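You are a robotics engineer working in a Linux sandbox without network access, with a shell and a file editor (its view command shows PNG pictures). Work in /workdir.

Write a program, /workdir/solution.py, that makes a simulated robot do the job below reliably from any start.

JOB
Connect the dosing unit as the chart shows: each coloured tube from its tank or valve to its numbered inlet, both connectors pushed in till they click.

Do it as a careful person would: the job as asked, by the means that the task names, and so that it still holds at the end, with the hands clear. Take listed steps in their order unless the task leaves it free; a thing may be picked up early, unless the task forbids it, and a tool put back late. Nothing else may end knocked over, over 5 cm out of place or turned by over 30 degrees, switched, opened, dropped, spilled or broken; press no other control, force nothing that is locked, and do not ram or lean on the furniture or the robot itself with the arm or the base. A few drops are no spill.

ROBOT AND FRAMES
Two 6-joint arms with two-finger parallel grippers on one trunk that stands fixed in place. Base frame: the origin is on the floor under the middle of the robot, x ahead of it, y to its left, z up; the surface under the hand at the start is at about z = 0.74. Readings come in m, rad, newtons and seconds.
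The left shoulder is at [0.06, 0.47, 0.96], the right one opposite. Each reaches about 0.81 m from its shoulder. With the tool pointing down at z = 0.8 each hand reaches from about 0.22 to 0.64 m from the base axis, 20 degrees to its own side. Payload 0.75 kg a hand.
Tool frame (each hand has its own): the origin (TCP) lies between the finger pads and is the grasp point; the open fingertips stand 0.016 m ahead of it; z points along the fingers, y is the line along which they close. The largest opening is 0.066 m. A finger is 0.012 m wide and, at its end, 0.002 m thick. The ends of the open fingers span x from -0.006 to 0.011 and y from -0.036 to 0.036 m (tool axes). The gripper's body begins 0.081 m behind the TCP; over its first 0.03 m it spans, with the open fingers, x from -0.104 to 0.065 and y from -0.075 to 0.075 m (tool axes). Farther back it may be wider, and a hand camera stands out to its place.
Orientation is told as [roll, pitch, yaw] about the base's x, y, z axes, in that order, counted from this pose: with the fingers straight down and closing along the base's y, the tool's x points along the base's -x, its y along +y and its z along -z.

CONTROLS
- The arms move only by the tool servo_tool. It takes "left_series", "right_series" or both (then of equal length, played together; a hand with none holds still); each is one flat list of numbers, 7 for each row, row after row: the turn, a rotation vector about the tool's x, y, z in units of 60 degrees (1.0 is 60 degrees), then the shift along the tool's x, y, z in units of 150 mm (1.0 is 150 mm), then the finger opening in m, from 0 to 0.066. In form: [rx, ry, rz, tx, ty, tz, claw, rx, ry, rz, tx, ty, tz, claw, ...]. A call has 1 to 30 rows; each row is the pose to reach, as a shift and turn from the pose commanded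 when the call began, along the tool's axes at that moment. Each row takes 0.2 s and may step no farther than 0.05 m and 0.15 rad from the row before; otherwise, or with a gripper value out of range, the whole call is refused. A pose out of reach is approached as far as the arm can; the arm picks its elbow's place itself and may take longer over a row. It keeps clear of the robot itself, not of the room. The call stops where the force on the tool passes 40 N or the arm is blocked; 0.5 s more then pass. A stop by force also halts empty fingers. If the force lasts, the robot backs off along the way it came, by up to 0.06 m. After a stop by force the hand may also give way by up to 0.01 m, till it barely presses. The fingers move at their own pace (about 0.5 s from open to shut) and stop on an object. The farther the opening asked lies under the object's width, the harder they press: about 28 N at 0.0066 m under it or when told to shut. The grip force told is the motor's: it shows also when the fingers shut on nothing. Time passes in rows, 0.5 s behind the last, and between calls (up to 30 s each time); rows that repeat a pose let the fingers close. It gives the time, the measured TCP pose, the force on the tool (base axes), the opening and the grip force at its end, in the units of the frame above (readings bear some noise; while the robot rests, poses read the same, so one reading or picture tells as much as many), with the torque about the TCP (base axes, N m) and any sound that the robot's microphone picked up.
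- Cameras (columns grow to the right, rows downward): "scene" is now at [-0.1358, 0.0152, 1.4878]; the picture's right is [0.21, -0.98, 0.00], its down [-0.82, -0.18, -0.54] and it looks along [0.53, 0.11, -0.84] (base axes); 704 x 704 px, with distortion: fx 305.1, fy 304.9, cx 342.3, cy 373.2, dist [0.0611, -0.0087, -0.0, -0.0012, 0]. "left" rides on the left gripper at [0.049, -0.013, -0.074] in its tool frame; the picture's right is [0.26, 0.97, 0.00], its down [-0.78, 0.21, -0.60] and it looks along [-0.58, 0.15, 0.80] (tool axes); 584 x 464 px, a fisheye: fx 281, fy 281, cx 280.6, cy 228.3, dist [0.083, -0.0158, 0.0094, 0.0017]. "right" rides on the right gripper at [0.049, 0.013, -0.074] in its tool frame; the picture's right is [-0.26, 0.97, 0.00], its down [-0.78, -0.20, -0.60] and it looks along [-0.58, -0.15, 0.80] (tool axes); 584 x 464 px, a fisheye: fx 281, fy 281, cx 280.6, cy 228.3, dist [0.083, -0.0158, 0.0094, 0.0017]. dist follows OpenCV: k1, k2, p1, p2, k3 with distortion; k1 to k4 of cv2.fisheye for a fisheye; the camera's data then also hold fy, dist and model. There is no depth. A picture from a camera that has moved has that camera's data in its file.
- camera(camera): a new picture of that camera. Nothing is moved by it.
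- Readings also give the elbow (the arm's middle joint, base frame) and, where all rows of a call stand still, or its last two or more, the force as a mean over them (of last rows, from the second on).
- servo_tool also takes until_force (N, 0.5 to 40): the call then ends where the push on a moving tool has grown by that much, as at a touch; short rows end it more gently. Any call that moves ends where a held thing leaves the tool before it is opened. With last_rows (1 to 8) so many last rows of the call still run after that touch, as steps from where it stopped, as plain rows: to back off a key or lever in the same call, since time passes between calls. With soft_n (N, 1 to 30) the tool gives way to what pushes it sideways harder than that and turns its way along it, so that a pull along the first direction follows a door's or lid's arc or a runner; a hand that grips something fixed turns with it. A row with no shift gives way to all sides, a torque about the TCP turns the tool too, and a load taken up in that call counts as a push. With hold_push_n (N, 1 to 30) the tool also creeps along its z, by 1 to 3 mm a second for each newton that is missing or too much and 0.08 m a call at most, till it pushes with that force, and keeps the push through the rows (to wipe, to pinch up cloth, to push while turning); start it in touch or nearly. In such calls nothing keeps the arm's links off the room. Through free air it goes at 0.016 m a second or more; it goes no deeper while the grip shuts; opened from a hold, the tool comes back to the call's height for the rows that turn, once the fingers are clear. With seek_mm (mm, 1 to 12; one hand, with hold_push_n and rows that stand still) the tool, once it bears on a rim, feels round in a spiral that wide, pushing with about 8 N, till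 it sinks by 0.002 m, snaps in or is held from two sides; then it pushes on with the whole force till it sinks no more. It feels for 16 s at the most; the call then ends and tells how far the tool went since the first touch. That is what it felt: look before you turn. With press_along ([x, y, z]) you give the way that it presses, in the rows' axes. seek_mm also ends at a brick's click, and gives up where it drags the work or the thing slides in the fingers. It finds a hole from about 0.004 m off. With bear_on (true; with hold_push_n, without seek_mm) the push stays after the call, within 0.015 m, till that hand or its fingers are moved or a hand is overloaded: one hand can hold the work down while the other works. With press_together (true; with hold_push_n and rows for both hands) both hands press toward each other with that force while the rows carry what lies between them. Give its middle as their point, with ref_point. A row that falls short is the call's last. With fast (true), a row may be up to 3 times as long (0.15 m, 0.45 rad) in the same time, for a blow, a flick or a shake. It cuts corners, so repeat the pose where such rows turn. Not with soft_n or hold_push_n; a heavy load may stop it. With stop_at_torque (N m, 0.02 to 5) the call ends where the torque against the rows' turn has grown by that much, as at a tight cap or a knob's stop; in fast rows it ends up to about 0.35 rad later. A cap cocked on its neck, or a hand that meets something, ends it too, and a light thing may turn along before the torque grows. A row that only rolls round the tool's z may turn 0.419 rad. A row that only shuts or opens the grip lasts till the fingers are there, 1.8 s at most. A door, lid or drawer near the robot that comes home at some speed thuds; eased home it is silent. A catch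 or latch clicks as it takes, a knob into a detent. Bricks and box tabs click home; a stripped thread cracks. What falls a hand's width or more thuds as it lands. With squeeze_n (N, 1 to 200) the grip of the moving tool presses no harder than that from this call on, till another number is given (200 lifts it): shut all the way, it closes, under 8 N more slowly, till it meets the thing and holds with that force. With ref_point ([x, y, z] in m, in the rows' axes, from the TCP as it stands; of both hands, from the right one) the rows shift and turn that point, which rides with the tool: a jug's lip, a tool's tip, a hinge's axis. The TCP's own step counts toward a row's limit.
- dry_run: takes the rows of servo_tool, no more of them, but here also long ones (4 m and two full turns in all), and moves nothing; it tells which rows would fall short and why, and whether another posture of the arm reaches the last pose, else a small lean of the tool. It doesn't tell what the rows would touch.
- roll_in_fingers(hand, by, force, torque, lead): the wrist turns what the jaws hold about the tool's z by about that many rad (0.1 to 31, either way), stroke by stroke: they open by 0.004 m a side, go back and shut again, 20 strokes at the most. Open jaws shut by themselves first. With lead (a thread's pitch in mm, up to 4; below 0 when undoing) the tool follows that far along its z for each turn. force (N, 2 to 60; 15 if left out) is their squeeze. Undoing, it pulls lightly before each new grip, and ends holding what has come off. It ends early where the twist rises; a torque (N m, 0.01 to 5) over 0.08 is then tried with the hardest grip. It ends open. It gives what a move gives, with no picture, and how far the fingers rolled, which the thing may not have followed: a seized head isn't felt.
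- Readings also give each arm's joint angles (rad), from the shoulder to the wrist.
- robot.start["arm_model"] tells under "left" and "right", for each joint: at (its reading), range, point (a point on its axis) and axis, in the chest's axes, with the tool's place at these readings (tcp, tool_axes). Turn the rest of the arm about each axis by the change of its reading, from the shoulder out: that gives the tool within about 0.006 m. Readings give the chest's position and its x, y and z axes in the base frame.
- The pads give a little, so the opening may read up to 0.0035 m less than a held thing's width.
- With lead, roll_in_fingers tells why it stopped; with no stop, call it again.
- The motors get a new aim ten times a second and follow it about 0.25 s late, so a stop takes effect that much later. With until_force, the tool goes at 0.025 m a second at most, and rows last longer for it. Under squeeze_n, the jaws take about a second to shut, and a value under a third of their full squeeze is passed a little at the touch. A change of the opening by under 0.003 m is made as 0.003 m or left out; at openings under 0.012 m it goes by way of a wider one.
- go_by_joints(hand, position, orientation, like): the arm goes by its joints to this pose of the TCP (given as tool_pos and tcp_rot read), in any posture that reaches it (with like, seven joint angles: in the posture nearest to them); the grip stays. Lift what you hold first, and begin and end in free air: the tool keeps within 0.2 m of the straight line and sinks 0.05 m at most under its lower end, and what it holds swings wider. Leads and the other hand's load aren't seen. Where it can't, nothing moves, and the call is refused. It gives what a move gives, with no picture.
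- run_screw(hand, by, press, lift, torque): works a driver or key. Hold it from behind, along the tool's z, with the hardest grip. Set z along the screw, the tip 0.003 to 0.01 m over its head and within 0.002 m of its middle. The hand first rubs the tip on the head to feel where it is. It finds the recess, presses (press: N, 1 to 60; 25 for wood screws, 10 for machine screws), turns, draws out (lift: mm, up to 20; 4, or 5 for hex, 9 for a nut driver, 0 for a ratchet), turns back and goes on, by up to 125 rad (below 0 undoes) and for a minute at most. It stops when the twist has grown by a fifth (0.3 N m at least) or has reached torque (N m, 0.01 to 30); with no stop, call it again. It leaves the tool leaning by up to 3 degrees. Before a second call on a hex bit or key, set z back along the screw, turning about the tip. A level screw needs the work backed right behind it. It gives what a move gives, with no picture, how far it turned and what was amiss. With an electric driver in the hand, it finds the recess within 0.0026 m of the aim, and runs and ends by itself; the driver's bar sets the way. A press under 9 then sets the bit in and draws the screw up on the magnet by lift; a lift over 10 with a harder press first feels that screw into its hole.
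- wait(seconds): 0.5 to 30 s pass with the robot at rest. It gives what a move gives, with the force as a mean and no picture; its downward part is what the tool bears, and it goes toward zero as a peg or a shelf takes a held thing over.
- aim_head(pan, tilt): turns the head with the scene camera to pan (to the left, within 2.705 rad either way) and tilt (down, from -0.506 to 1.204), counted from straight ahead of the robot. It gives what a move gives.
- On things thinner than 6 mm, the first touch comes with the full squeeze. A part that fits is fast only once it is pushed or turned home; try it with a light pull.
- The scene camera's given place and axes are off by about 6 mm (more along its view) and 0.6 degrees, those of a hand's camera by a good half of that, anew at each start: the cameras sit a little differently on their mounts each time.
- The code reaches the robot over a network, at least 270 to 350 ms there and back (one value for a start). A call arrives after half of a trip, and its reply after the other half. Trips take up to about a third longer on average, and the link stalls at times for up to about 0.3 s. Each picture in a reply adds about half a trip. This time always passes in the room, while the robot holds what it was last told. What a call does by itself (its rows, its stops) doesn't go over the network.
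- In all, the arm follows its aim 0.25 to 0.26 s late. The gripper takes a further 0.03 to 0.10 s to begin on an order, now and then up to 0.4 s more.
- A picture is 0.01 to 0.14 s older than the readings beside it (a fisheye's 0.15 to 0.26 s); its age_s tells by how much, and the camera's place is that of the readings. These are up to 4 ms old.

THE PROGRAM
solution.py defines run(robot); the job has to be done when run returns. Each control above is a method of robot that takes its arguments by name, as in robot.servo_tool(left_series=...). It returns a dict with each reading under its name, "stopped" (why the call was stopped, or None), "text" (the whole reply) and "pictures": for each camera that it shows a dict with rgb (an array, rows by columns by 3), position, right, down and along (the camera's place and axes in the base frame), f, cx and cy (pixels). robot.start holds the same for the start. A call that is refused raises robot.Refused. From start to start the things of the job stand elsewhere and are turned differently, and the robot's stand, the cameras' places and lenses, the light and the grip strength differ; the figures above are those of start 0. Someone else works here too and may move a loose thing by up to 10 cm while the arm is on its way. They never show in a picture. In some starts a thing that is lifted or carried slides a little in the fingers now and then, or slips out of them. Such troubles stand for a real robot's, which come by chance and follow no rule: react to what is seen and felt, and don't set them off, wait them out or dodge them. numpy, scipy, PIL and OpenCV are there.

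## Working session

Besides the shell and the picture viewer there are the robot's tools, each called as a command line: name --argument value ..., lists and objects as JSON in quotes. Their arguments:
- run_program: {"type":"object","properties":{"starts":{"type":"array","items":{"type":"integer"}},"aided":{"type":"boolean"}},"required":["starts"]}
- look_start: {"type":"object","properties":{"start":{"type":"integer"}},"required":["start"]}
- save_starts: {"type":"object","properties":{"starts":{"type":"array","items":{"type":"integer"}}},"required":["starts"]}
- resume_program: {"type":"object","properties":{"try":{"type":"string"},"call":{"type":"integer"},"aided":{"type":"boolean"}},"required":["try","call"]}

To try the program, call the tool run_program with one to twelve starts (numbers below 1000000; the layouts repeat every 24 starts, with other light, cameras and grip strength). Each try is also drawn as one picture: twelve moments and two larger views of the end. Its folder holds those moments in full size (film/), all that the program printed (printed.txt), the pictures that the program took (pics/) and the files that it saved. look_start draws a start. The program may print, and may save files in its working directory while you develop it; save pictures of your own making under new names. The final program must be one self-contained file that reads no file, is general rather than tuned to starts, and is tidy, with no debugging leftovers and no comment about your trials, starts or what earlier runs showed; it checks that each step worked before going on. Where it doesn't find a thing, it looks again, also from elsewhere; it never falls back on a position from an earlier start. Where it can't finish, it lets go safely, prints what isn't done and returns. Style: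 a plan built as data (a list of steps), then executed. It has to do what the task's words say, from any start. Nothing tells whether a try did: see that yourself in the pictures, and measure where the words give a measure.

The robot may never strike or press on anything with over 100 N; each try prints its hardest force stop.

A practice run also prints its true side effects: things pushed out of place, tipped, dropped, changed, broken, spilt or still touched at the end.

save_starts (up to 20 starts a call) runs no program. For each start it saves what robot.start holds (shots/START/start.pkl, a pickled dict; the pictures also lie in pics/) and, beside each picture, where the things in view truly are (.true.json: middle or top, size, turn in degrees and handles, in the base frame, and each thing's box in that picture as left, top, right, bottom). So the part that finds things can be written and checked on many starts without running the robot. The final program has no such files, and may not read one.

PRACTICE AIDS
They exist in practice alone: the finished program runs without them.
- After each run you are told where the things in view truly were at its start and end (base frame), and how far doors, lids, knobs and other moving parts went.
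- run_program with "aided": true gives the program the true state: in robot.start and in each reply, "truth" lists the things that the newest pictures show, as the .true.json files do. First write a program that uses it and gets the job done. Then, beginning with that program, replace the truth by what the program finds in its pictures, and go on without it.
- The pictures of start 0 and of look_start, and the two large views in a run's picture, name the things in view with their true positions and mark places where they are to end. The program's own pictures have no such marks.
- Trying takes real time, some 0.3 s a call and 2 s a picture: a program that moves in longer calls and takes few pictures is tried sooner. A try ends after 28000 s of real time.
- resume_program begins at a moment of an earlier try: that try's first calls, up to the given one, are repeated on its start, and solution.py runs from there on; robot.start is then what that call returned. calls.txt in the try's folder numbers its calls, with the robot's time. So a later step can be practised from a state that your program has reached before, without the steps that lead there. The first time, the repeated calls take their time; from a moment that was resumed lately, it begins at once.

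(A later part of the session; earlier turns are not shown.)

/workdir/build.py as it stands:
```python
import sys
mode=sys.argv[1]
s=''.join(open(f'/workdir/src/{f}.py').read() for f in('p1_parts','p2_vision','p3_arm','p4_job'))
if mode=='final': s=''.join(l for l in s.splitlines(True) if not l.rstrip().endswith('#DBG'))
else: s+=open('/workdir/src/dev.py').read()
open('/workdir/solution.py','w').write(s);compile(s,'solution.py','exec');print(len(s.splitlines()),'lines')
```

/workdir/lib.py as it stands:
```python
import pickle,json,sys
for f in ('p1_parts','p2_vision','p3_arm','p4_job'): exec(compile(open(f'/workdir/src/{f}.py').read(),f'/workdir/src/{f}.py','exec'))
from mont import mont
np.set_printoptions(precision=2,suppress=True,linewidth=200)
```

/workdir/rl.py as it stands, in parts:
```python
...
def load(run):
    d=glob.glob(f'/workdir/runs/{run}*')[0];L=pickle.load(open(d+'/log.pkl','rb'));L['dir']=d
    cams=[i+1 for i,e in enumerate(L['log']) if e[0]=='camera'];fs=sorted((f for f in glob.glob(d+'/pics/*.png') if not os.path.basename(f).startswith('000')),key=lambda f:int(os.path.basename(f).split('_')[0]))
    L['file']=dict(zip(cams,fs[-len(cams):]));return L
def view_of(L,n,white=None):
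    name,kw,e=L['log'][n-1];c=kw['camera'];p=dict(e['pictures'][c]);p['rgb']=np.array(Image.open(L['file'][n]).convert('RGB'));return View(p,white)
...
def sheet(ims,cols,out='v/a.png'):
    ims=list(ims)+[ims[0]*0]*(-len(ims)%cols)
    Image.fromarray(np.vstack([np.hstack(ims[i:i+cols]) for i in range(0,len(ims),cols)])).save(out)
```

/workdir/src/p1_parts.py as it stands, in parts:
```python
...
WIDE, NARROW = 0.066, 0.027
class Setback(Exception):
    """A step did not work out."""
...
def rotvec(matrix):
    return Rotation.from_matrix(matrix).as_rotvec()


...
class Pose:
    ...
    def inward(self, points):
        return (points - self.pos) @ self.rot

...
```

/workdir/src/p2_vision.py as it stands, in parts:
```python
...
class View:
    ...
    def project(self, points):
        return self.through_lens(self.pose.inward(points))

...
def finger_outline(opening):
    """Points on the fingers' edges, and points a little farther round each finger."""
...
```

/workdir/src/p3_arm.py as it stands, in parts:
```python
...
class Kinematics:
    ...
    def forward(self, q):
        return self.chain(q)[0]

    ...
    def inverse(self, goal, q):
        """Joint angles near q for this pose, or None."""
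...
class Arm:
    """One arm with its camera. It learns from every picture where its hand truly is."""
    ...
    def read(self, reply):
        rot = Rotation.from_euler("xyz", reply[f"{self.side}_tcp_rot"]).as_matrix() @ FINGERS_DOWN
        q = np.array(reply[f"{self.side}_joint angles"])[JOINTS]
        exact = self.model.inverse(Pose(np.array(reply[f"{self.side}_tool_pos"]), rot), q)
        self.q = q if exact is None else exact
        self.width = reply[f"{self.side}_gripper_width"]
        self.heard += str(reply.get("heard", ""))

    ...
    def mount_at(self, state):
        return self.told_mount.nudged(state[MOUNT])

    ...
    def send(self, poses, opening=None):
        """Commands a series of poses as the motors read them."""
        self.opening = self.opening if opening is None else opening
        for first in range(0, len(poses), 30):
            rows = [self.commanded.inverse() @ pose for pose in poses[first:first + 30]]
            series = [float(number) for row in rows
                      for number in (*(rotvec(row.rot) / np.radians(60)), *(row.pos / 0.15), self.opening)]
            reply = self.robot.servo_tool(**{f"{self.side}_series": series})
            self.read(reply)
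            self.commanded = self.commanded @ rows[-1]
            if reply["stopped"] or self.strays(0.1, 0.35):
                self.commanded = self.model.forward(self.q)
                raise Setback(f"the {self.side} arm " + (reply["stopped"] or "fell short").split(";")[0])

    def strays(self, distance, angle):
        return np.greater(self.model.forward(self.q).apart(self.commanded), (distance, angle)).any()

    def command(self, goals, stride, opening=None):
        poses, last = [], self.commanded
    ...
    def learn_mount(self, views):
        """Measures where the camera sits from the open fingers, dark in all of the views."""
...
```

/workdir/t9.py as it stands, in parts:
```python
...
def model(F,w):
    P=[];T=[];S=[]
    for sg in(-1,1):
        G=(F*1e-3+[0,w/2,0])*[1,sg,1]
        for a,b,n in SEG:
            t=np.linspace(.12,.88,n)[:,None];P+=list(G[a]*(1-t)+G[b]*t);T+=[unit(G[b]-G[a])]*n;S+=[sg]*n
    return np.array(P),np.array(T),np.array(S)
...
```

```bash
cd /workdir && python - <<'E'
p='src/p3_arm.py';s=open(p).read()
old=s[s.index("        for first in range(0, len(poses), 30):"):s.index("    def strays")]
new='''        for first in range(0, len(poses), 30):
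            batch = poses[first:first + 30]
            series = [float(number) for row in (self.commanded.inverse() @ pose for pose in batch)
                      for number in (*(rotvec(row.rot) / np.radians(60)), *(row.pos / 0.15), self.opening)]
            try:
                reply = self.robot.servo_tool(**{f"{self.side}_series": series})
            except self.robot.Refused as refusal:
                raise Setback(f"the {self.side} arm refused to move ({refusal})") from None
            self.read(reply)
            self.commanded = batch[-1]
            if reply["stopped"] or self.strays(0.1, 0.35):
                self.commanded = self.model.forward(self.q)
                raise Setback(f"the {self.side} arm " + (reply["stopped"] or "fell short").split(";")[0])

'''
s=s.replace(old,new)
open(p,'w').write(s)
E
python build.py dev; cat runs/020_start8/debug.txt | grep -n '==\|!!' | head -40; cat sm.py
```

```text
1505 lines
13:== call 27 t 40 loose bl(-96,359,9) bl(-85,288,10) ye(-69,-49,0) ye(-72,22,0) pi(-70,94,0) pi(-75,166,0) gr(-102,-184,0) gr(-105,-257,0) pu(-82,-12,0) pu(-86,59,1)
14:== MOVE gre(-105,-257,0) FLOOR r P18 L0/0 c0.1 k0.0
35:  !! heard 58 snap
38:== call 65 t 89 loose bl(-95,359,10) bl(-85,288,10) ye(-69,-49,0) ye(-72,22,0) pi(-70,94,0) pi(-75,166,0) gr(-76,-164,15) pu(-82,-11,0) pu(-86,59,0)
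39:== MOVE blu(-95,359,10) WATER l P12 L10/0 c0.5 k0.0
60:  !! heard 96 snap
63:== call 103 t 137 loose bl(-52,266,-4) ye(-69,-49,0) ye(-72,22,0) pi(-70,94,0) pi(-75,166,0) gr(-76,-164,15) pu(-82,-12,0) pu(-86,59,1)
64:== MOVE pur(-82,-12,0) i5 r P30 L10/0 c1.5 k0.0
71:  !! SETBACK the right arm fell short
73:== call 125 t 173 loose bl(-52,266,-3) ye(-74,20,12) ye(-69,-48,7) pi(-70,94,0) pi(-75,166,0) gr(-76,-164,15) pu(-87,59,26) pu(-78,-14,16)
74:== MOVE pur(-78,-14,16) i5 r P24 L10/10 c1.5 k0.1
93:  !! heard 154 snap
96:== call 161 t 223 loose bl(-52,266,-4) ye(-74,21,12) ye(-69,-52,12) pi(-70,94,0) pi(-75,166,0) gr(-76,-164,15) pu(-86,61,24)
97:== MOVE yel(-69,-52,12) DISH  l P24 L-10/-10 c2.7 k0.1 TO(-134,-20)
102:  !! stopped 170 stopped in row 5 (left hand): the held thing left the tool; the commanded pose is now the measured one
103:  !! SETBACK the left arm stopped in row 5 (left hand): the held thing left the tool
104:== call 175 t 248 loose bl(-52,266,-3) ye(-75,20,12) ye(-75,-46,12) pi(-70,94,0) pi(-75,166,0) gr(-76,-164,16) pu(-87,61,24)
105:== MOVE yel(-75,-46,12) DISH  r P30 L0/0 c2.3 k0.0 TO(-140,-24)
import sys,glob,re
# compact summary of debug.txt: one line per move
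for d in sys.argv[1:]:
  for f in sorted(glob.glob(f'runs/{d}*/debug.txt')):
    print('#####',f);line=''
    for l in open(f):
        l=l.rstrip()
        if l.startswith('== call'):
            if line: print(line)
            line='@'+l.split()[2]
        elif l.startswith('== MOVE'):
            line+=l[7:]+' |'
        elif 'push' in l and ('snap' in l): line+=' snap@'+'/'.join(l.split()[1:3]).replace('/0.0','')
        elif '!! heard' in l and 'snap' not in l: line+=' <'+' '.join(l.split()[2:])+'>'
        elif '!! stopped' in l: line+=' <STOP '+l.split()[2]+' '+re.sub(r'.*hand\): ','',l)[:42]+'>'
        elif 'SETBACK' in l: line+='' if 'stopped in' in l else ' <'+l.split('SETBACK')[1].replace(' the ','').replace(' connector','')[:40]+'>'
        elif 'push 0 0.0' in l and not line.endswith(' p'): line+=' p'
        elif ' seat ' in l and (float(l.split()[2][1:])<.8 or abs(float(re.search(r'at \[\s*(\S+)',l)[1])+13.6)>1.2): line+=' seat:'+l.split()[2]+'/'+re.search(r'at \[\s*(\S+)',l)[1]
    print(line)
```

run_program --starts '[8,9,23,3]' --aided true

```text
start 8: the program ran to its end; ended at 743 s after 535 calls; force stops 5, the hardest at 40 N; side effects: none; picture: runs/021_start8/film.png
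truly, at the start (base frame, m): green tube middle [0.295, -0.16, 0.743]; green connector middle [0.425, -0.131, 0.748], turned -93.0 degrees; green connector middle [0.421, -0.203, 0.748], turned -93.0 degrees; pink tube middle [0.324, 0.179, 0.743]; pink connector middle [0.45, 0.222, 0.748], turned -86.0 degrees; pink connector middle [0.455, 0.15, 0.748], turned -86.0 degrees; blue tube middle [0.307, 0.363, 0.743]; blue connector middle [0.43, 0.416, 0.748], turned -82.0 degrees; blue connector middle [0.439, 0.344, 0.748], turned -82.0 degrees; yellow tube middle [0.325, 0.035, 0.745]; yellow connector middle [0.452, 0.078, 0.748], turned -87.0 degrees; yellow connector middle [0.455, 0.006, 0.748], turned -87.0 degrees; purple tube middle [0.313, 0.073, 0.743]; purple connector middle [0.44, 0.115, 0.748], turned -87.0 degrees; purple connector middle [0.443, 0.043, 0.748], turned -89.0 degrees; cup peg middle [0.416, -0.381, 0.792], turned -90.0 degrees
truly, at the end (base frame, m): green tube middle [0.394, -0.093, 0.763]; green connector middle [0.513, 0.013, 0.786], turned -89.0 degrees; green connector middle [0.513, -0.197, 0.786], turned -90.0 degrees; pink tube middle [0.399, 0.178, 0.762]; pink connector middle [0.512, 0.305, 0.786], turned -88.0 degrees; pink connector middle [0.513, 0.055, 0.786], turned -90.0 degrees; blue tube middle [0.399, 0.262, 0.764]; blue connector middle [0.513, 0.385, 0.786], turned -89.0 degrees; blue connector middle [0.513, 0.139, 0.786], turned -90.0 degrees; yellow tube middle [0.395, -0.003, 0.762]; yellow connector middle [0.513, 0.097, 0.786], turned -90.0 degrees; yellow connector middle [0.513, -0.11, 0.786], turned -90.0 degrees; purple tube middle [0.4, 0.092, 0.763]; purple connector middle [0.513, 0.218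, 0.786], turned -90.0 degrees; purple connector middle [0.513, -0.029, 0.786], turned -91.0 degrees; cup peg middle [0.416, -0.381, 0.792], turned -90.0 degrees
Setback: the right arm stopped in row 2 (right hand): the force on the tool passed its limit at 40 N (the readings are from after the stop).
Setback: the left arm stopped in row 6 (left hand): the held thing left the tool.
Setback: the right arm stopped in row 1 (right hand): the force on the tool passed its limit at 40 N (the readings are from after the stop).
Setback: the right arm stopped in row 1 (right hand): the force on the tool passed its limit at 40 N (the readings are from after the stop).
Setback: the right arm stopped in row 1 (right hand): the force on the tool passed its limit at 40 N (the readings are from after the stop).
Setback: the right arm stopped in row 1 (right hand): the force on the tool passed its limit at 40 N (the readings are from after the stop).
END calls 535 t 742.8 cpu 36.57248172

start 9: the program ran to its end; ended at 804 s after 491 calls; force stops 0; side effects: none; picture: runs/021_start9/film.png
truly, at the start (base frame, m): green tube middle [0.289, -0.256, 0.743]; green connector middle [0.42, -0.232, 0.748], turned -94.0 degrees; green connector middle [0.412, -0.303, 0.748], turned -96.0 degrees; pink tube middle [0.33, 0.125, 0.743]; pink connector middle [0.445, 0.192, 0.748], turned -76.0 degrees; pink connector middle [0.463, 0.123, 0.748], turned -75.0 degrees; blue tube middle [0.327, 0.345, 0.743]; blue connector middle [0.459, 0.322, 0.748], turned -116.0 degrees; blue connector middle [0.427, 0.257, 0.748], turned -116.0 degrees; yellow tube middle [0.348, -0.168, 0.745]; yellow connector middle [0.471, -0.126, 0.748], turned -87.0 degrees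; yellow connector middle [0.481, -0.193, 0.748], turned -89.0 degrees; purple tube middle [0.302, 0.013, 0.746]; purple connector middle [0.417, 0.048, 0.75], turned 116.0 degrees; purple connector middle [0.417, -0.023, 0.748], turned 66.0 degrees; cup peg middle [0.416, -0.431, 0.792], turned -90.0 degrees
truly, at the end (base frame, m): green tube middle [0.395, -0.138, 0.762]; green connector middle [0.513, -0.037, 0.786], turned -91.0 degrees; green connector middle [0.513, -0.246, 0.786], turned -91.0 degrees; pink tube middle [0.401, 0.13, 0.76]; pink connector middle [0.513, 0.255, 0.786], turned -90.0 degrees; pink connector middle [0.513, 0.005, 0.786], turned -91.0 degrees; blue tube middle [0.4, 0.214, 0.763]; blue connector middle [0.513, 0.335, 0.786], turned -90.0 degrees; blue connector middle [0.513, 0.089, 0.786], turned -90.0 degrees; yellow tube middle [0.394, -0.059, 0.764]; yellow connector middle [0.513, 0.047, 0.786], turned -89.0 degrees; yellow connector middle [0.513, -0.16, 0.786], turned -90.0 degrees; purple tube middle [0.426, 0.039, 0.78]; purple connector middle [0.513, -0.079, 0.786], turned 90.0 degrees; purple connector middle [0.513, 0.168, 0.786], turned 90.0 degrees; cup peg middle [0.416, -0.431, 0.792], turned -90.0 degrees
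Setback: the left arm cannot reach there.
Setback: the right arm stopped in row 7 (right hand): the held thing left the tool.
Setback: the left arm cannot reach there.
Setback: the left arm cannot reach there.
END calls 491 t 803.1 cpu 50.020962631

start 23: the program ran to its end; ended at 585 s after 390 calls; force stops 0; side effects: none; picture: runs/021_start23/film.png
truly, at the start (base frame, m): green tube middle [0.333, -0.306, 0.743]; green connector middle [0.439, -0.225, 0.748], turned -68.0 degrees; green connector middle [0.465, -0.292, 0.748], turned -68.0 degrees; pink tube middle [0.288, 0.106, 0.744]; pink connector middle [0.39, 0.192, 0.748], turned -65.0 degrees; pink connector middle [0.421, 0.126, 0.749], turned -66.0 degrees; blue tube middle [0.336, 0.228, 0.743]; blue connector middle [0.425, 0.321, 0.748], turned -54.0 degrees; blue connector middle [0.468, 0.263, 0.748], turned -54.0 degrees; yellow tube middle [0.309, -0.125, 0.743]; yellow connector middle [0.422, -0.054, 0.748], turned -73.0 degrees; yellow connector middle [0.442, -0.123, 0.748], turned -73.0 degrees; purple tube middle [0.286, 0.075, 0.745]; purple connector middle [0.438, 0.063, 0.748], turned -102.0 degrees; purple connector middle [0.366, -0.019, 0.748], turned -116.0 degrees; cup peg middle [0.416, -0.431, 0.792], turned -90.0 degrees
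truly, at the end (base frame, m): green tube middle [0.394, -0.141, 0.764]; green connector middle [0.513, -0.037, 0.786], turned -90.0 degrees; green connector middle [0.513, -0.247, 0.786], turned -90.0 degrees; pink tube middle [0.401, 0.129, 0.762]; pink connector middle [0.513, 0.255, 0.786], turned -90.0 degrees; pink connector middle [0.512, 0.005, 0.785], turned -90.0 degrees; blue tube middle [0.4, 0.217, 0.763]; blue connector middle [0.513, 0.335, 0.786], turned -90.0 degrees; blue connector middle [0.513, 0.089, 0.786], turned -90.0 degrees; yellow tube middle [0.393, -0.057, 0.763]; yellow connector middle [0.512, 0.046, 0.786], turned -89.0 degrees; yellow connector middle [0.513, -0.16, 0.786], turned -90.0 degrees; purple tube middle [0.399, 0.046, 0.765]; purple connector middle [0.513, 0.168, 0.786], turned -90.0 degrees; purple connector middle [0.513, -0.079, 0.786], turned -90.0 degrees; cup peg middle [0.416, -0.431, 0.792], turned -90.0 degrees
END calls 390 t 584.1 cpu 22.789712397

start 3: the program ran to its end; ended at 735 s after 483 calls; force stops 0; side effects: none; picture: runs/021_start3/film.png
truly, at the start (base frame, m): green tube middle [0.332, -0.306, 0.743]; green connector middle [0.415, -0.203, 0.748], turned -55.0 degrees; green connector middle [0.457, -0.262, 0.748], turned -55.0 degrees; pink tube middle [0.349, 0.233, 0.743]; pink connector middle [0.479, 0.197, 0.748], turned -118.0 degrees; pink connector middle [0.439, 0.138, 0.748], turned -122.0 degrees; blue tube middle [0.297, 0.389, 0.743]; blue connector middle [0.429, 0.361, 0.748], turned -113.0 degrees; blue connector middle [0.405, 0.334, 0.748], turned -99.0 degrees; yellow tube middle [0.341, -0.027, 0.745]; yellow connector middle [0.472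, -0.055, 0.748], turned -118.0 degrees; yellow connector middle [0.438, -0.117, 0.748], turned -116.0 degrees; purple tube middle [0.332, 0.025, 0.744]; purple connector middle [0.45, 0.071, 0.748], turned -85.0 degrees; purple connector middle [0.468, 0.005, 0.749], turned -85.0 degrees; cup peg middle [0.416, -0.431, 0.792], turned -90.0 degrees
truly, at the end (base frame, m): green tube middle [0.395, -0.141, 0.763]; green connector middle [0.513, -0.037, 0.786], turned -90.0 degrees; green connector middle [0.513, -0.247, 0.786], turned -90.0 degrees; pink tube middle [0.4, 0.131, 0.764]; pink connector middle [0.513, 0.255, 0.786], turned -90.0 degrees; pink connector middle [0.513, 0.005, 0.786], turned -91.0 degrees; blue tube middle [0.4, 0.211, 0.764]; blue connector middle [0.513, 0.335, 0.786], turned -90.0 degrees; blue connector middle [0.513, 0.089, 0.786], turned -90.0 degrees; yellow tube middle [0.394, -0.055, 0.762]; yellow connector middle [0.513, 0.047, 0.786], turned -90.0 degrees; yellow connector middle [0.513, -0.16, 0.786], turned -90.0 degrees; purple tube middle [0.4, 0.042, 0.763]; purple connector middle [0.513, 0.168, 0.786], turned -90.0 degrees; purple connector middle [0.513, -0.079, 0.786], turned -90.0 degrees; cup peg middle [0.416, -0.431, 0.792], turned -90.0 degrees
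Setback: the yellow connector does not show in the fingers.
Setback: the purple connector is not where it was seen.
Setback: the left arm stopped in row 6 (left hand): the held thing left the tool.
END calls 483 t 734.0 cpu 29.171120122
```

```bash
cd /workdir && python sm.py 021
```

```text
##### runs/021_start23/debug.txt
@27 blu(-100,316,35) WATER l P18 L0/0 c0.1 k0.0 | p snap@18/1.0
@63 yel(-80,-127,14) DISH  r P18 L0/0 c0.1 k0.0 | p snap@16
@96 pin(-103,121,24) i3 l P30 L0/-10 c0.9 k0.0 | p snap@16
@129 blu(-52,256,12) i1 l P18 L0/0 c0.1 k0.0 | p snap@16
@162 pin(-135,188,25) HAND  l P18 L0/0 c0.1 k0.0 | p snap@14
@194 pur(-89,59,-29) GLASS l P18 L10/0 c1.0 k0.7 | p snap@16
@227 yel(-100,-57,23) i2 r P24 L0/20 c2.1 k0.0 | p snap@14 seat:q0.97/-15.3
@259 pur(-151,-36,-58) i5 r P18 L10/0 c1.2 k0.8 | p snap@16
@297 gre(-87,-230,24) i4 r P18 L-10/10 c0.7 k0.0 | p snap@14
@330 gre(-68,-274,-48) FLOOR r P18 L0/0 c0.1 k0.0 | p snap@16
@363 seat:q1.00/-15.3
@390
##### runs/021_start3/debug.txt
@27 yel(-85,-123,-24) DISH  r P30 L20/0 c1.5 k0.0 | <yellow does not show infingers> seat:q0.00/-13.1
@51 pin(-45,190,-23) HAND  l P24 L10/0 c0.7 k0.2 | p snap@16
@85 gre(-68,-266,36) FLOOR r P12 L-20/0 c1.5 k0.0 | p snap@21/2.0
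@123 yel(-48,-59,-19) i2 r P24 L0/0 c2.8 k0.0 COLLAR TO(-113,20) |
@139 yel(-109,18,0) i2 l P24 L0/0 c0.1 k0.0 | p snap@18/1.0
@175 gre(-82,-171,23) i4 r P12 L0/10 c0.5 k0.0 | p snap@14
@207 yel(-125,-121,-43) DISH  r P18 L10/0 c1.7 k0.9 | p snap@14
@239 pur(-98,64,48) i5 r P30 L-20/0 c2.7 k0.5 | p snap@16
@272 pin(-87,132,-24) i3 l P12 L0/0 c3.2 k0.0 COLLAR TO(-87,72) |
@288 pur(-115,110,48) GLASS l P18 L-10/0 c2.2 k1.8 | <purple is not where it was seen> seat:q0.00/-13.1
@302 pin(-105,54,-78) i3 l P18 L20/-20 c2.4 k0.0 | < RETHINK>
@308 pin(-106,49,-68) i3 l P24 L10/-10 c1.0 k0.0 | p snap@18/1.0
@343 pur(-104,104,42) GLASS l P24 L-20/0 c1.8 k0.0 | <STOP 352 the held thing left the tool; the commande> seat:q0.00/-13.1
@358 pur(-96,96,36) GLASS l P12 L-20/0 c2.3 k0.0 | p snap@14
@390 blu(-121,329,-10) i1 l P12 L10/0 c0.5 k0.0 | p snap@14
@424 blu(-99,334,56) WATER l P18 L-10/0 c1.6 k1.3 | p snap@16
@457
@483
##### runs/021_start8/debug.txt
@27 gre(-106,-257,0) FLOOR r P18 L0/0 c0.1 k0.0 | <STOP 37 the force on the tool passed its limit at > seat:q0.00/-13.1
@44 pin(-74,166,0) HAND  l P18 L0/0 c0.1 k0.0 | p snap@16
@78 blu(-95,359,10) WATER l P18 L10/0 c0.5 k0.0 | <STOP 87 the held thing left the tool; the commande> seat:q0.00/-13.1
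@93 pur(-86,59,1) GLASS l P18 L0/0 c0.1 k0.0 | p snap@16
@126 yel(-70,20,-6) i2 l P18 L0/0 c0.1 k0.0 | p snap@18
@160 yel(-68,-50,-11) DISH  l P24 L0/0 c2.5 k0.0 COLLAR TO(-98,-95) |
@176 yel(-93,-103,-36) DISH  r P18 L10/0 c0.4 k0.0 | <STOP 188 the force on the tool passed its limit at > seat:q0.00/-13.1
@196 gre(-102,-184,0) i4 r P24 L0/20 c1.2 k0.0 | <STOP 208 the force on the tool passed its limit at > seat:q0.00/-13.1
@216 pur(-78,-13,-36) i5 l P24 L10/-20 c2.7 k0.9 | p snap@16
@249 pin(-67,95,-24) i3 l P18 L0/0 c0.3 k0.2 | p snap@16
@282 gre(-102,-188,-1) i4 r P18 L0/20 c1.7 k0.0 | <STOP 294 the force on the tool passed its limit at > seat:q0.00/-13.1
@302 gre(-106,-257,0) FLOOR r P12 L0/0 c0.6 k0.0 | p snap@18/1.0
@341 gre(-65,-165,12) i4 r P30 L0/10 c2.2 k0.0 | <STOP 353 the force on the tool passed its limit at > seat:q0.00/-13.1
@361 gre(-66,-168,12) i4 r P24 L0/20 c3.0 k0.0 | p snap@16
@399 yel(-91,-108,-36) DISH  r P24 L10/0 c1.3 k0.5 | p snap@16
@437 blu(-102,349,2) WATER l P12 L20/0 c1.9 k0.0 | p snap@16
@471 blu(-52,268,0) i1 l P12 L-10/0 c1.4 k0.8 | p snap@16
@508
@535
##### runs/021_start9/debug.txt
@27 pur(-106,43,24) i5 r P30 L0/0 c0.3 k0.0 | p snap@16
@61 pin(-59,117,12) i3 l P24 L0/-10 c0.7 k0.0 | p snap@14
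@93 gre(-105,-237,0) i4 r P12 L0/10 c0.4 k0.0 | p snap@16
@126 gre(-128,-288,-48) FLOOR r P18 L0/0 c0.1 k0.0 | p snap@21/2.0
@163 blu(-67,316,-24) WATER l P12 L20/0 c1.5 k0.0 | p snap@18
@197 blu(-96,250,-14) i1 l P18 L10/0 c0.4 k0.0 | p snap@14
@229 pin(-77,186,36) HAND  l P18 L0/0 c0.1 k0.0 | p snap@18/1.0
@264 yel(-36,-172,-23) i2 r P24 L-10/20 c2.3 k0.0 | < RETHINK>
@270 yel(-36,-172,-24) i2 r P30 L-10/20 c2.7 k0.5 | p snap@16
@303 pur(-86,-152,-59) GLASS r P12 L10/10 c3.7 k0.0 TO(-151,-130) |
@319 pur(-143,-146,-79) GLASS l P30 L10/0 c2.0 k0.0 | <left arm cannot reach there> seat:q0.00/-13.1
@329 pur(-143,-146,-79) GLASS r P12 L0/0 c2.9 k0.0 TO(-208,-41) | <STOP 338 the held thing left the tool; the commande>
@343 pur(-138,-156,-87) GLASS l P30 L20/0 c4.0 k0.0 | <left arm cannot reach there> seat:q0.00/-13.1
@354 pur(-138,-156,-87) GLASS r P12 L0/0 c4.6 k0.0 TO(-138,-124) |
@369 pur(-131,-141,-73) GLASS l P30 L10/0 c4.1 k0.0 | <left arm cannot reach there> seat:q0.00/-13.1
@379 pur(-132,-141,-72) GLASS r P12 L0/0 c5.1 k0.0 TO(-197,-36) |
@395 yel(-22,-228,-47) DISH  r P24 L0/0 c0.2 k0.1 | p snap@16
@428 pur(-207,-126,-72) GLASS l P24 L20/0 c2.8 k0.0 | p snap@16
@465
@491
```

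View /workdir/runs/021_start8/film.png

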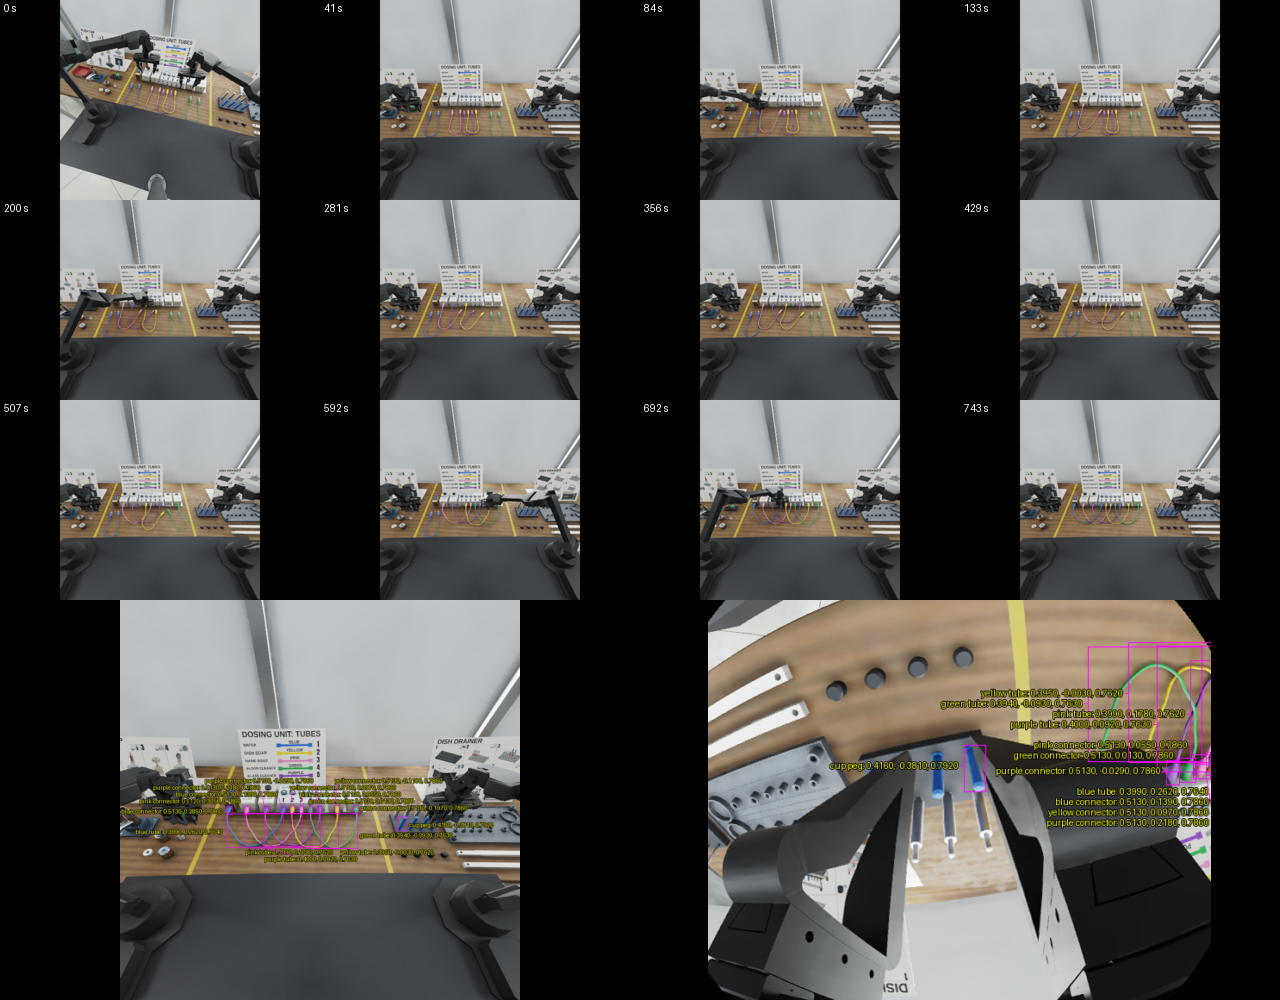

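```bash
cd /workdir && sed -n 1,24p runs/021_start8/debug.txt | cut -c1-220; grep -B6 'stopped 188\|stopped 208' runs/021_start8/debug.txt | cut -c1-200; cat cmdlog.py; python - <<'E'
from rl import *
L=load('021_start8')
for n in list(range(30,40))+list(range(183,190)):
    name,kw,e=L['log'][n-1]
    if name=='servo_tool': print(n,len(kw['right_series'])//7,kw['right_series'][-1],e['right_tool_pos'],e['right_wrist_force'],e['right_moment'],e['right_gripper_width'],e['right_gripper_force'])
E
```

```text
left 11
left 12
left 12
left 7
left 10
left mount [-1.9  1.4 -1.4] [-0.  -0.3  0.3  0.5 -1.4  3. ]
right 11
right 8
right 12
right 5
right 2
right mount [-5.1 -0.8  4.7] [-0.1 -0.2  0.7  1.  -0.6 -3.5]
== call 27 t 40 loose bl(-95,359,9) bl(-86,289,11) ye(-72,22,0) ye(-69,-49,0) pi(-75,166,0) pi(-70,94,0) gr(-101,-185,0) gr(-106,-257,0) pu(-86,59,0) pu(-83,-11,0)
== MOVE gre(-106,-257,0) FLOOR r P18 L0/0 c0.1 k0.0
  #30 sight q0.89 m2* at [-105.3 -258.8  -37.7] ax [-3.3 -0.2] hand [-2.3 -2.2 74.7] 18.2 ERR [-0.4 -0.8  0.3] yaw -0.3 tilt 0
  #32 sight q0.81 m1* at [-105.4 -258.5  -38. ] ax [-3.3  0.3] hand [-2.4 -1.8 31.6] 17.5 ERR [-0.5 -0.5 -0. ] yaw -0.3 tilt 0
  #34 sight q0.78 m1* at [-105.2 -258.6  -37.9] ax [-3.2  0.2] hand [-2.8 -1.9 18.5] 18.5 ERR [-0.3 -0.6  0.1] yaw -0.2 tilt 0
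  #36 sight q0.80 m1* at [-105.1 -258.6  -38. ] ax [-3.2  0.3] hand [-2.7 -2.1 18.3] 17.9 ERR [-0.2 -0.6  0. ] yaw -0.2 tilt 0
  !! stopped 37 stopped in row 2 (right hand): the force on the tool passed its limit at 40 N (the readings are from after the stop); the commanded pose is now the measured one
  !! SETBACK the right arm stopped in row 2 (right hand): the force on the tool passed its limit at 40 N (the readings are from after the stop)
  #41 seat q0.00 m1 at [ -13.1 -252.2    0. ] ax [0. 0.] hand [-99.8  16.4  48.3] 18.2 ERR [91.8  5.8 38. ] yaw 3.0 tilt 0
== call 44 t 64 loose bl(-95,358,9) bl(-86,289,11) ye(-69,-49,0) ye(-72,22,0) pi(-70,94,0) pi(-74,166,0) gr(-101,-184,0) gr(-106,-257,0) pu(-86,59,0) pu(-83,-11,0)
== MOVE pin(-74,166,0) HAND  l P18 L0/0 c0.1 k0.0
  #47 sight q0.99 m1 at [-76.5 167.1 -37.3] ax [ 3.8 -0.7] hand [-1.5 -0.5 69.5] 18.6 ERR [-0.6  0.1  0.7] yaw -0.2 tilt 0
== MOVE yel(-93,-103,-36) DISH  r P18 L10/0 c0.4 k0.0
  #179 sight q0.94 m3* at [ -95.7 -102.6  -36.5] ax [-34.1  -1.4] hand [ 1.6 -0.8 69.7] 19.5 ERR [-0.8 -0.6  1.5] yaw 0.5 tilt 0
  #181 sight q0.88 m2* at [ -95.4 -102.4  -37.1] ax [-34.2  -0.3] hand [-1.2 -1.  30. ] 17.0 ERR [-0.5 -0.4  0.9] yaw 0.3 tilt 0
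  #183 sight q0.92 m2* at [ -95.2 -102.3  -37.2] ax [-34.2  -0.2] hand [-2.4 -2.4 20.8] 18.0 ERR [-0.3 -0.3  0.8] yaw 0.3 tilt 0
  #185 sight q0.93 m2* at [ -95.3 -102.2  -37.2] ax [-34.3  -0.3] hand [-2.4 -2.8 20.7] 18.2 ERR [-0.4 -0.2  0.8] yaw 0.3 tilt 0
  #187 sight q0.92 m2* at [ -95.4 -102.1  -37.2] ax [-34.3  -0.2] hand [-2.5 -2.9 20.7] 18.1 ERR [-0.5 -0.1  0.8] yaw 0.2 tilt 0
  !! stopped 188 stopped in row 1 (right hand): the force on the tool passed its limit at 40 N (the readings are from after the stop); the commanded pose is now the measured one
--
== MOVE gre(-102,-184,0) i4 r P24 L0/20 c1.2 k0.0
  #199 sight q0.98 m0 at [-100.9 -186.7  -37.5] ax [-3.  -0.3] hand [-4.3  1.2 75.3] 24.2 ERR [ 0.  -0.7  0.5] yaw -0.0 tilt 0
  #201 sight q0.80 m1 at [-100.9 -186.7  -37.9] ax [-3.3  0. ] hand [-1.7 -0.2 32.7] 24.0 ERR [-0.  -0.7  0.1] yaw -0.3 tilt 0
  #203 sight q0.82 m0 at [-100.6 -186.5  -37.8] ax [-3.1  0.4] hand [-1.6 -1.8 19.1] 23.9 ERR [ 0.3 -0.5  0.2] yaw -0.1 tilt 0
  #205 sight q0.84 m0 at [-100.8 -186.2  -37.6] ax [-3.2  0.3] hand [-0.9 -2.6 18.6] 24.5 ERR [ 0.1 -0.2  0.4] yaw -0.2 tilt 0
  #207 sight q0.83 m0 at [-100.4 -186.3  -37.9] ax [-3.1  0.4] hand [-1.1 -2.7 18.7] 24.0 ERR [ 0.5 -0.3  0.1] yaw -0.1 tilt 0
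  !! stopped 208 stopped in row 1 (right hand): the force on the tool passed its limit at 40 N (the readings are from after the stop); the commanded pose is now the measured one
from rl import *
import sys
L=load(sys.argv[1]);side=sys.argv[2];a,b=int(sys.argv[3]),int(sys.argv[4])
class R: start=L['start']
arm=Arm(R,side)
for n,(name,kw,e) in enumerate(L['log'],1):
    if name=='servo_tool' and side+'_series' in kw:
        r=np.array(kw[side+'_series'][-7:]);arm.commanded=arm.commanded@Pose(r[3:6]*.15,turn(r[:3]*np.radians(60)));arm.read(e);m=arm.model.forward(arm.q)
        if a<=n<=b: print(n,len(kw[side+'_series'])//7,'cmd',(arm.commanded.pos*1e3).round(),'is',(m.pos*1e3).round(),'ang %.2f'%m.apart(arm.commanded)[1],'q',arm.q,'F',e[side+'_wrist_force'],'M',e[side+'_moment'],{k:str(v)[:150] for k,v in e.items() if v and not k.startswith(('left','right','chest','head','t','pict'))})
        if e['stopped']: arm.commanded=m
print(arm.model.limits)
31 10 0.027 [0.4132, -0.2018, 0.772] [-2.7, -2.3, 2.7] [-0.12, 0.1, -0.12] 0.027 0.0
33 5 0.027 [0.4168, -0.2018, 0.7589] [-15.1, -10.5, 22.5] [0.2, 0.31, 0.19] 0.0256 0.1
35 2 0.027 [0.417, -0.2016, 0.7587] [-19.4, -14.0, 29.0] [0.22, 0.41, 0.37] 0.0252 0.2
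37 2 0.027 [0.4172, -0.2017, 0.7591] [-4.8, -3.2, 7.8] [0.22, 0.12, 0.12] 0.0264 0.1
38 1 0.027 [0.4191, -0.2018, 0.759] [-2.1, -0.9, 1.6] [-0.12, 0.05, -0.02] 0.027 0.1
39 2 0.027 [0.4201, -0.2028, 0.7593] [-1.5, -2.2, 2.3] [-0.11, 0.04, -0.07] 0.027 0.1
184 3 0.027 [0.426, -0.0438, 0.7622] [-14.0, -15.2, 23.7] [-0.29, 0.54, 0.02] 0.0288 6.3
186 3 0.027 [0.426, -0.0438, 0.7621] [-11.6, -8.8, 29.0] [-0.66, 0.76, -0.09] 0.0292 7.0
188 2 0.0 [0.4266, -0.0433, 0.7621] [0.5, 0.1, 1.2] [0.18, 0.01, -0.01] 0.0232 0.1
189 1 0.0 [0.4264, -0.0438, 0.7621] [2.9, 2.9, 0.6] [0.01, 0.03, -0.02] 0.016 32.2
```

```bash
cd /workdir && grep -H mount runs/01[5-9]*/debug.txt runs/02*/debug.txt | cut -c1-120; grep -h 'grasp miss' runs/021_start8/debug.txt; echo; grep -h 'grasp miss' runs/020_start8/debug.txt; grep -n 'held q' runs/021_start8/debug.txt | tail -22 | cut -c1-170
```

```text
runs/018_start15/debug.txt:left mount [ 1.8 -2.2 -4.9] [-0.  -0.2  0.3  1.2 -1.2 -1.6]
runs/018_start15/debug.txt:right mount [0.4 1.8 0.8] [ 0.3  0.2 -0.2 -0.7 -0.1  1.8]
runs/018_start5/debug.txt:left mount [-0.2  0.5 -0.1] [ 0.5 -0.1  0.4 -1.2 -1.1  1.3]
runs/018_start5/debug.txt:right mount [-0.4 -3.6 -1.9] [ 0.7 -0.4  0.3  0.3 -2.1  3.4]
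runs/018_start8/debug.txt:left mount [-1.9  1.5 -1.4] [ 0.1 -0.2  0.3  0.4 -1.3  3.1]
runs/018_start8/debug.txt:right mount [-5.1 -0.8  4.6] [ 0.1 -0.2  0.6  1.  -0.5 -3.4]
runs/018_start9/debug.txt:left mount [ 0.2 -2.  -2.1] [ 1.   0.1 -0.2 -1.9  0.8  2.2]
runs/018_start9/debug.txt:right mount [-1.8  1.4 -0.3] [-0.1 -0.   0.4 -0.   0.7  0.7]
runs/020_start23/debug.txt:left mount [-0.8  0.4  2. ] [ 0.  -0.4  0.4  3.  -2.7 -1. ]
runs/020_start23/debug.txt:right mount [-4.   2.2  5.9] [-0.2 -0.2  0.2  0.6  0.9 -3.5]
runs/020_start3/debug.txt:left mount [ 7.1 -0.1 -8.3] [ 0.1  0.1  0.1 -1.  -1.5 -2.1]
runs/020_start3/debug.txt:right mount [-1.8  3.5  2.1] [ 0.7  0.1 -0.2 -1.4  1.3  0.7]
runs/020_start8/debug.txt:left mount [-2.   1.4 -1.4] [ 0.  -0.2  0.2  0.4 -1.5  3. ]
runs/020_start8/debug.txt:right mount [-5.1 -0.8  4.7] [ 0.1 -0.2  0.6  1.1 -0.4 -3.4]
runs/020_start9/debug.txt:left mount [ 0.2 -2.1 -2. ] [ 1.   0.1 -0.1 -1.9  0.8  2.3]
runs/020_start9/debug.txt:right mount [-1.8  1.4 -0.2] [-0.   0.   0.2 -0.1  0.8  0.8]
runs/021_start23/debug.txt:left mount [-0.8  0.4  2. ] [ 0.  -0.4  0.3  3.1 -2.7 -1.1]
runs/021_start23/debug.txt:right mount [-4.   2.1  5.8] [-0.3 -0.1  0.2  0.6  1.  -3.5]
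runs/021_start3/debug.txt:left mount [ 7.  -0.2 -8.3] [ 0.1  0.1  0.1 -1.2 -1.5 -2. ]
runs/021_start3/debug.txt:right mount [-1.8  3.4  2.1] [ 0.7  0.  -0.2 -1.4  1.4  0.7]
runs/021_start8/debug.txt:left mount [-1.9  1.4 -1.4] [-0.  -0.3  0.3  0.5 -1.4  3. ]
runs/021_start8/debug.txt:right mount [-5.1 -0.8  4.7] [-0.1 -0.2  0.7  1.  -0.6 -3.5]
runs/021_start9/debug.txt:left mount [ 0.2 -2.  -2. ] [ 1.   0.1 -0.1 -1.9  0.8  2.4]
runs/021_start9/debug.txt:right mount [-1.8  1.4 -0.3] [ 0.1 -0.   0.4  0.1  0.8  0.9]
   grasp miss [-0.1  1.2  0.6] 0.0156
   grasp miss [0.1 1.7 1.1] 0.0156
   grasp miss [-1.3  0.2  0.6] 0.0154
   grasp miss [-1.6 -0.6  0.2] 0.0154
   grasp miss [ 2.4  1.1 -0.5] 0.008
   grasp miss [0.4 0.7 1.2] 0.016
   grasp miss [ 0.4 -0.9 -0. ] 0.0156
   grasp miss [ 1.3 -0.7  5.5] 0.0156
   grasp miss [ 2.3 -3.8  5.3] 0.0156
   grasp miss [-0.1 -4.   7.7] 0.016
   grasp miss [1.2 2.3 1.5] 0.0164
   grasp miss [ 2.3 -1.8  0.7] 0.016

   grasp miss [ 1.4 -1.6  5.8] 0.0156
   grasp miss [0.  1.8 2. ] 0.0154
   grasp miss [ 2.  -6.7  6. ] 0.0156
   grasp miss [ 3.9 -2.9  5.3] 0.0156
   grasp miss [ 1.  -0.   0.5] 0.0158
   grasp miss [ 2.2 -3.5  4.5] 0.0156
84:  #141 held q1.00 m2 at [-40.8  43.1  -0.5] ax [-0.  -0.3] hand [-3.4  0.1 11.5] 17.4 ERR [-0.9  0.1 -0.5] yaw -0.0 tilt -1
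131:  #227 held q0.90 m1 at [-62.3 -79.4  -5.8] ax [0.5 0.2] hand [-2.2  0.1 14.9] 23.8 ERR [-0.4 -0.4  0.2] yaw -0.5 tilt -1
132:  #229 held q0.86 m3* at [-49.2 -83.2  -3.3] ax [-0.1  0. ] hand [-2.3  0.1 15. ] 23.9 ERR [-0.3 -0.2 -0.3] yaw -0.1 tilt 0
133:  #231 held q0.88 m2 at [-39.6 -83.8  -0.7] ax [-0.3 -0.1] hand [-2.   0.1 14.7] 23.7 ERR [-0.7  0.2  0.3] yaw -0.3 tilt -1
153:  #260 held q0.71 m2* at [-62.7   2.5  -3.3] ax [1.2 1.3] hand [-2.1  0.2 11.6] 16.6 ERR [-0.8  0.5 -0.3] yaw 0.2 tilt 1
154:  #262 held q0.96 m1* at [-49.6   1.1  -2. ] ax [-0.4  0.1] hand [-2.1  0.2 11.4] 16.7 ERR [-0.7  0.1 -0. ] yaw -0.4 tilt -1
155:  #264 held q0.92 m1 at [-39.5   0.5  -0.2] ax [-0.1  0. ] hand [-2.1  0.1 11.4] 16.6 ERR [-0.6  0.5 -0.2] yaw -0.1 tilt -1
187:  #317 held q0.70 m2* at [ -63.1 -255.6    0.8] ax [0.1 0.2] hand [-1.7 -3.6 17.1] 12.0 ERR [-0.2 -0.6 -0.2] yaw 0.1 tilt -1
188:  #319 held q0.77 m1* at [ -49.7 -251.5   -1. ] ax [0.3 0.1] hand [-1.7 -3.6 17.2] 12.0 ERR [ 0.2 -0.5 -1. ] yaw 0.3 tilt -1
189:  #321 held q0.84 m0 at [ -39.9 -252.3    0.7] ax [0.1 0.1] hand [-1.6 -3.6 17.1] 11.8 ERR [-0.  -0.3 -0.3] yaw 0.1 tilt -1
223:  #376 held q0.60 m1 at [-64.  -46.6   1.5] ax [2.6 0.7] hand [-1.2 -3.4 15.9] 24.2 ERR [0.9 1.4 0.5] yaw -0.4 tilt 1
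224:  #378 held q0.80 m1 at [-49.9 -42.1  -0.2] ax [0.2 0.3] hand [-0.6 -3.4 15.4] 23.9 ERR [ 1.   0.9 -0.2] yaw 0.2 tilt 0
225:  #380 held q0.80 m1 at [-39.7 -42.    1.1] ax [0.1 0.5] hand [-0.6 -3.4 15.4] 23.7 ERR [0.2 1.  0.1] yaw 0.1 tilt 0
248:  #414 held q0.70 m0 at [ -65.  -169.2    2.2] ax [ 0.8 -0. ] hand [-2.2 -3.4 19.8] 23.9 ERR [-0.1 -0.2  1.2] yaw -0.2 tilt 0
249:  #416 held q0.72 m1* at [ -50.1 -164.5   -1. ] ax [-0.1 -0.3] hand [-2.1 -3.4 19.8] 23.9 ERR [-1.2 -0.5  1. ] yaw -0.1 tilt 0
250:  #418 held q0.77 m0 at [ -38.8 -165.6    0.2] ax [ 0.  -0.1] hand [-2.1 -3.3 19.7] 23.8 ERR [-0.9 -0.6  0.2] yaw 0.0 tilt 0
271:  #448 held q1.00 m1* at [-64.5 327.3  -1.5] ax [-1.5  1.9] hand [-2.  -0.  14.2] 9.3 ERR [ 0.4 -0.7 -0.5] yaw 0.5 tilt 1
272:  #450 held q1.00 m1* at [-48.8 329.9   1.1] ax [0.1 0.1] hand [-1.8 -0.1 14. ] 9.4 ERR [ 0.1 -0.1  0.1] yaw -0.9 tilt -1
273:  #452 held q0.98 m0 at [-40.2 329.    1.3] ax [0.1 0. ] hand [-1.8 -0.1 13.8] 9.4 ERR [-0.3  0.   0.3] yaw -0.9 tilt -1
296:  #486 held q1.00 m1* at [-63.6  84.9  -4. ] ax [0.3 1.5] hand [-1.2  0.1 12.1] 10.8 ERR [-0.7 -0.1 -0. ] yaw -0.7 tilt 1
297:  #488 held q1.00 m2* at [-48.5  85.3  -2.6] ax [ 0.  -0.3] hand [-1.1  0.  11.9] 10.9 ERR [-0.6  0.3  0.4] yaw 0.0 tilt -1
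298:  #490 held q1.00 m1 at [-39.5  84.3  -0.6] ax [0.1 0.6] hand [-1.2  0.  11.9] 10.2 ERR [-0.6  0.3  0.4] yaw 0.1 tilt 0
```

```bash
cd /workdir && cat > t23.py <<'E'
from rl import *
import sys,glob
class R: pass
def calib_views(L,side):
    ns=[i+1 for i,e in enumerate(L['log'][:30]) if e[0]=='camera' and e[1]['camera']==side][:5]
    return [view_of(L,n) for n in ns]
if __name__=='__main__':
  ims=[]
  for run in ['018_start5','018_start15','021_start8','021_start9','021_start23','021_start3']:
    L=load(run);r=R();r.start=L['start']
    for side in ('left','right'):
        H=np.array([Pose(*f['hand']).inward(f['pose'][0]) for f in L['fits'] if f['tag']=='held' and f['side']==side and f['width']>.013])
        print(run,side,'held',np.median(H,0)*1e3)
        if run!='021_start8' and not (run=='021_start23' and side=='right'): continue
        vs=calib_views(L,side);a=Arm(r,side);a.learn_mount(vs);v=vs[0];v.pose=a.mount_at(a.state);print('   ',(v.pose.pos-a.told_mount.pos)*1e3)
        z=2;im=cv2.resize((255*(v.rgb/255)**.7).astype(np.uint8),None,fx=z,fy=z,interpolation=cv2.INTER_CUBIC)
        for u in v.project(finger_outline(WIDE)[0]): cv2.circle(im,tuple(int(x) for x in u*z+z/2),2,(0,255,0),-1)
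        ims.append(im[300:800])
  sheet(ims,1)
E
python t23.py
```

```text
018_start5 left held [-2.4   0.05 12.11]
018_start5 right held [-3.51 -0.11 15.19]
018_start15 left held [-2.12  0.06 13.75]
018_start15 right held [-2.84 -0.12 11.32]
021_start8 left held [-2.1   0.09 11.94]
    [-1.88  1.29 -1.26]
021_start8 right held [-1.66 -3.4  17.11]
    [-5.1  -1.27  4.63]
021_start9 left held [-2.55  0.07 13.15]
021_start9 right held [-2.11 -0.17 12.69]
021_start23 left held [-2.61  0.14 11.9 ]
021_start23 right held [-2.39 -0.09 11.65]
    [-4.06  2.24  5.87]
021_start3 left held [-2.38  0.11 13.76]
021_start3 right held [-3.65 -0.15 14.05]
```

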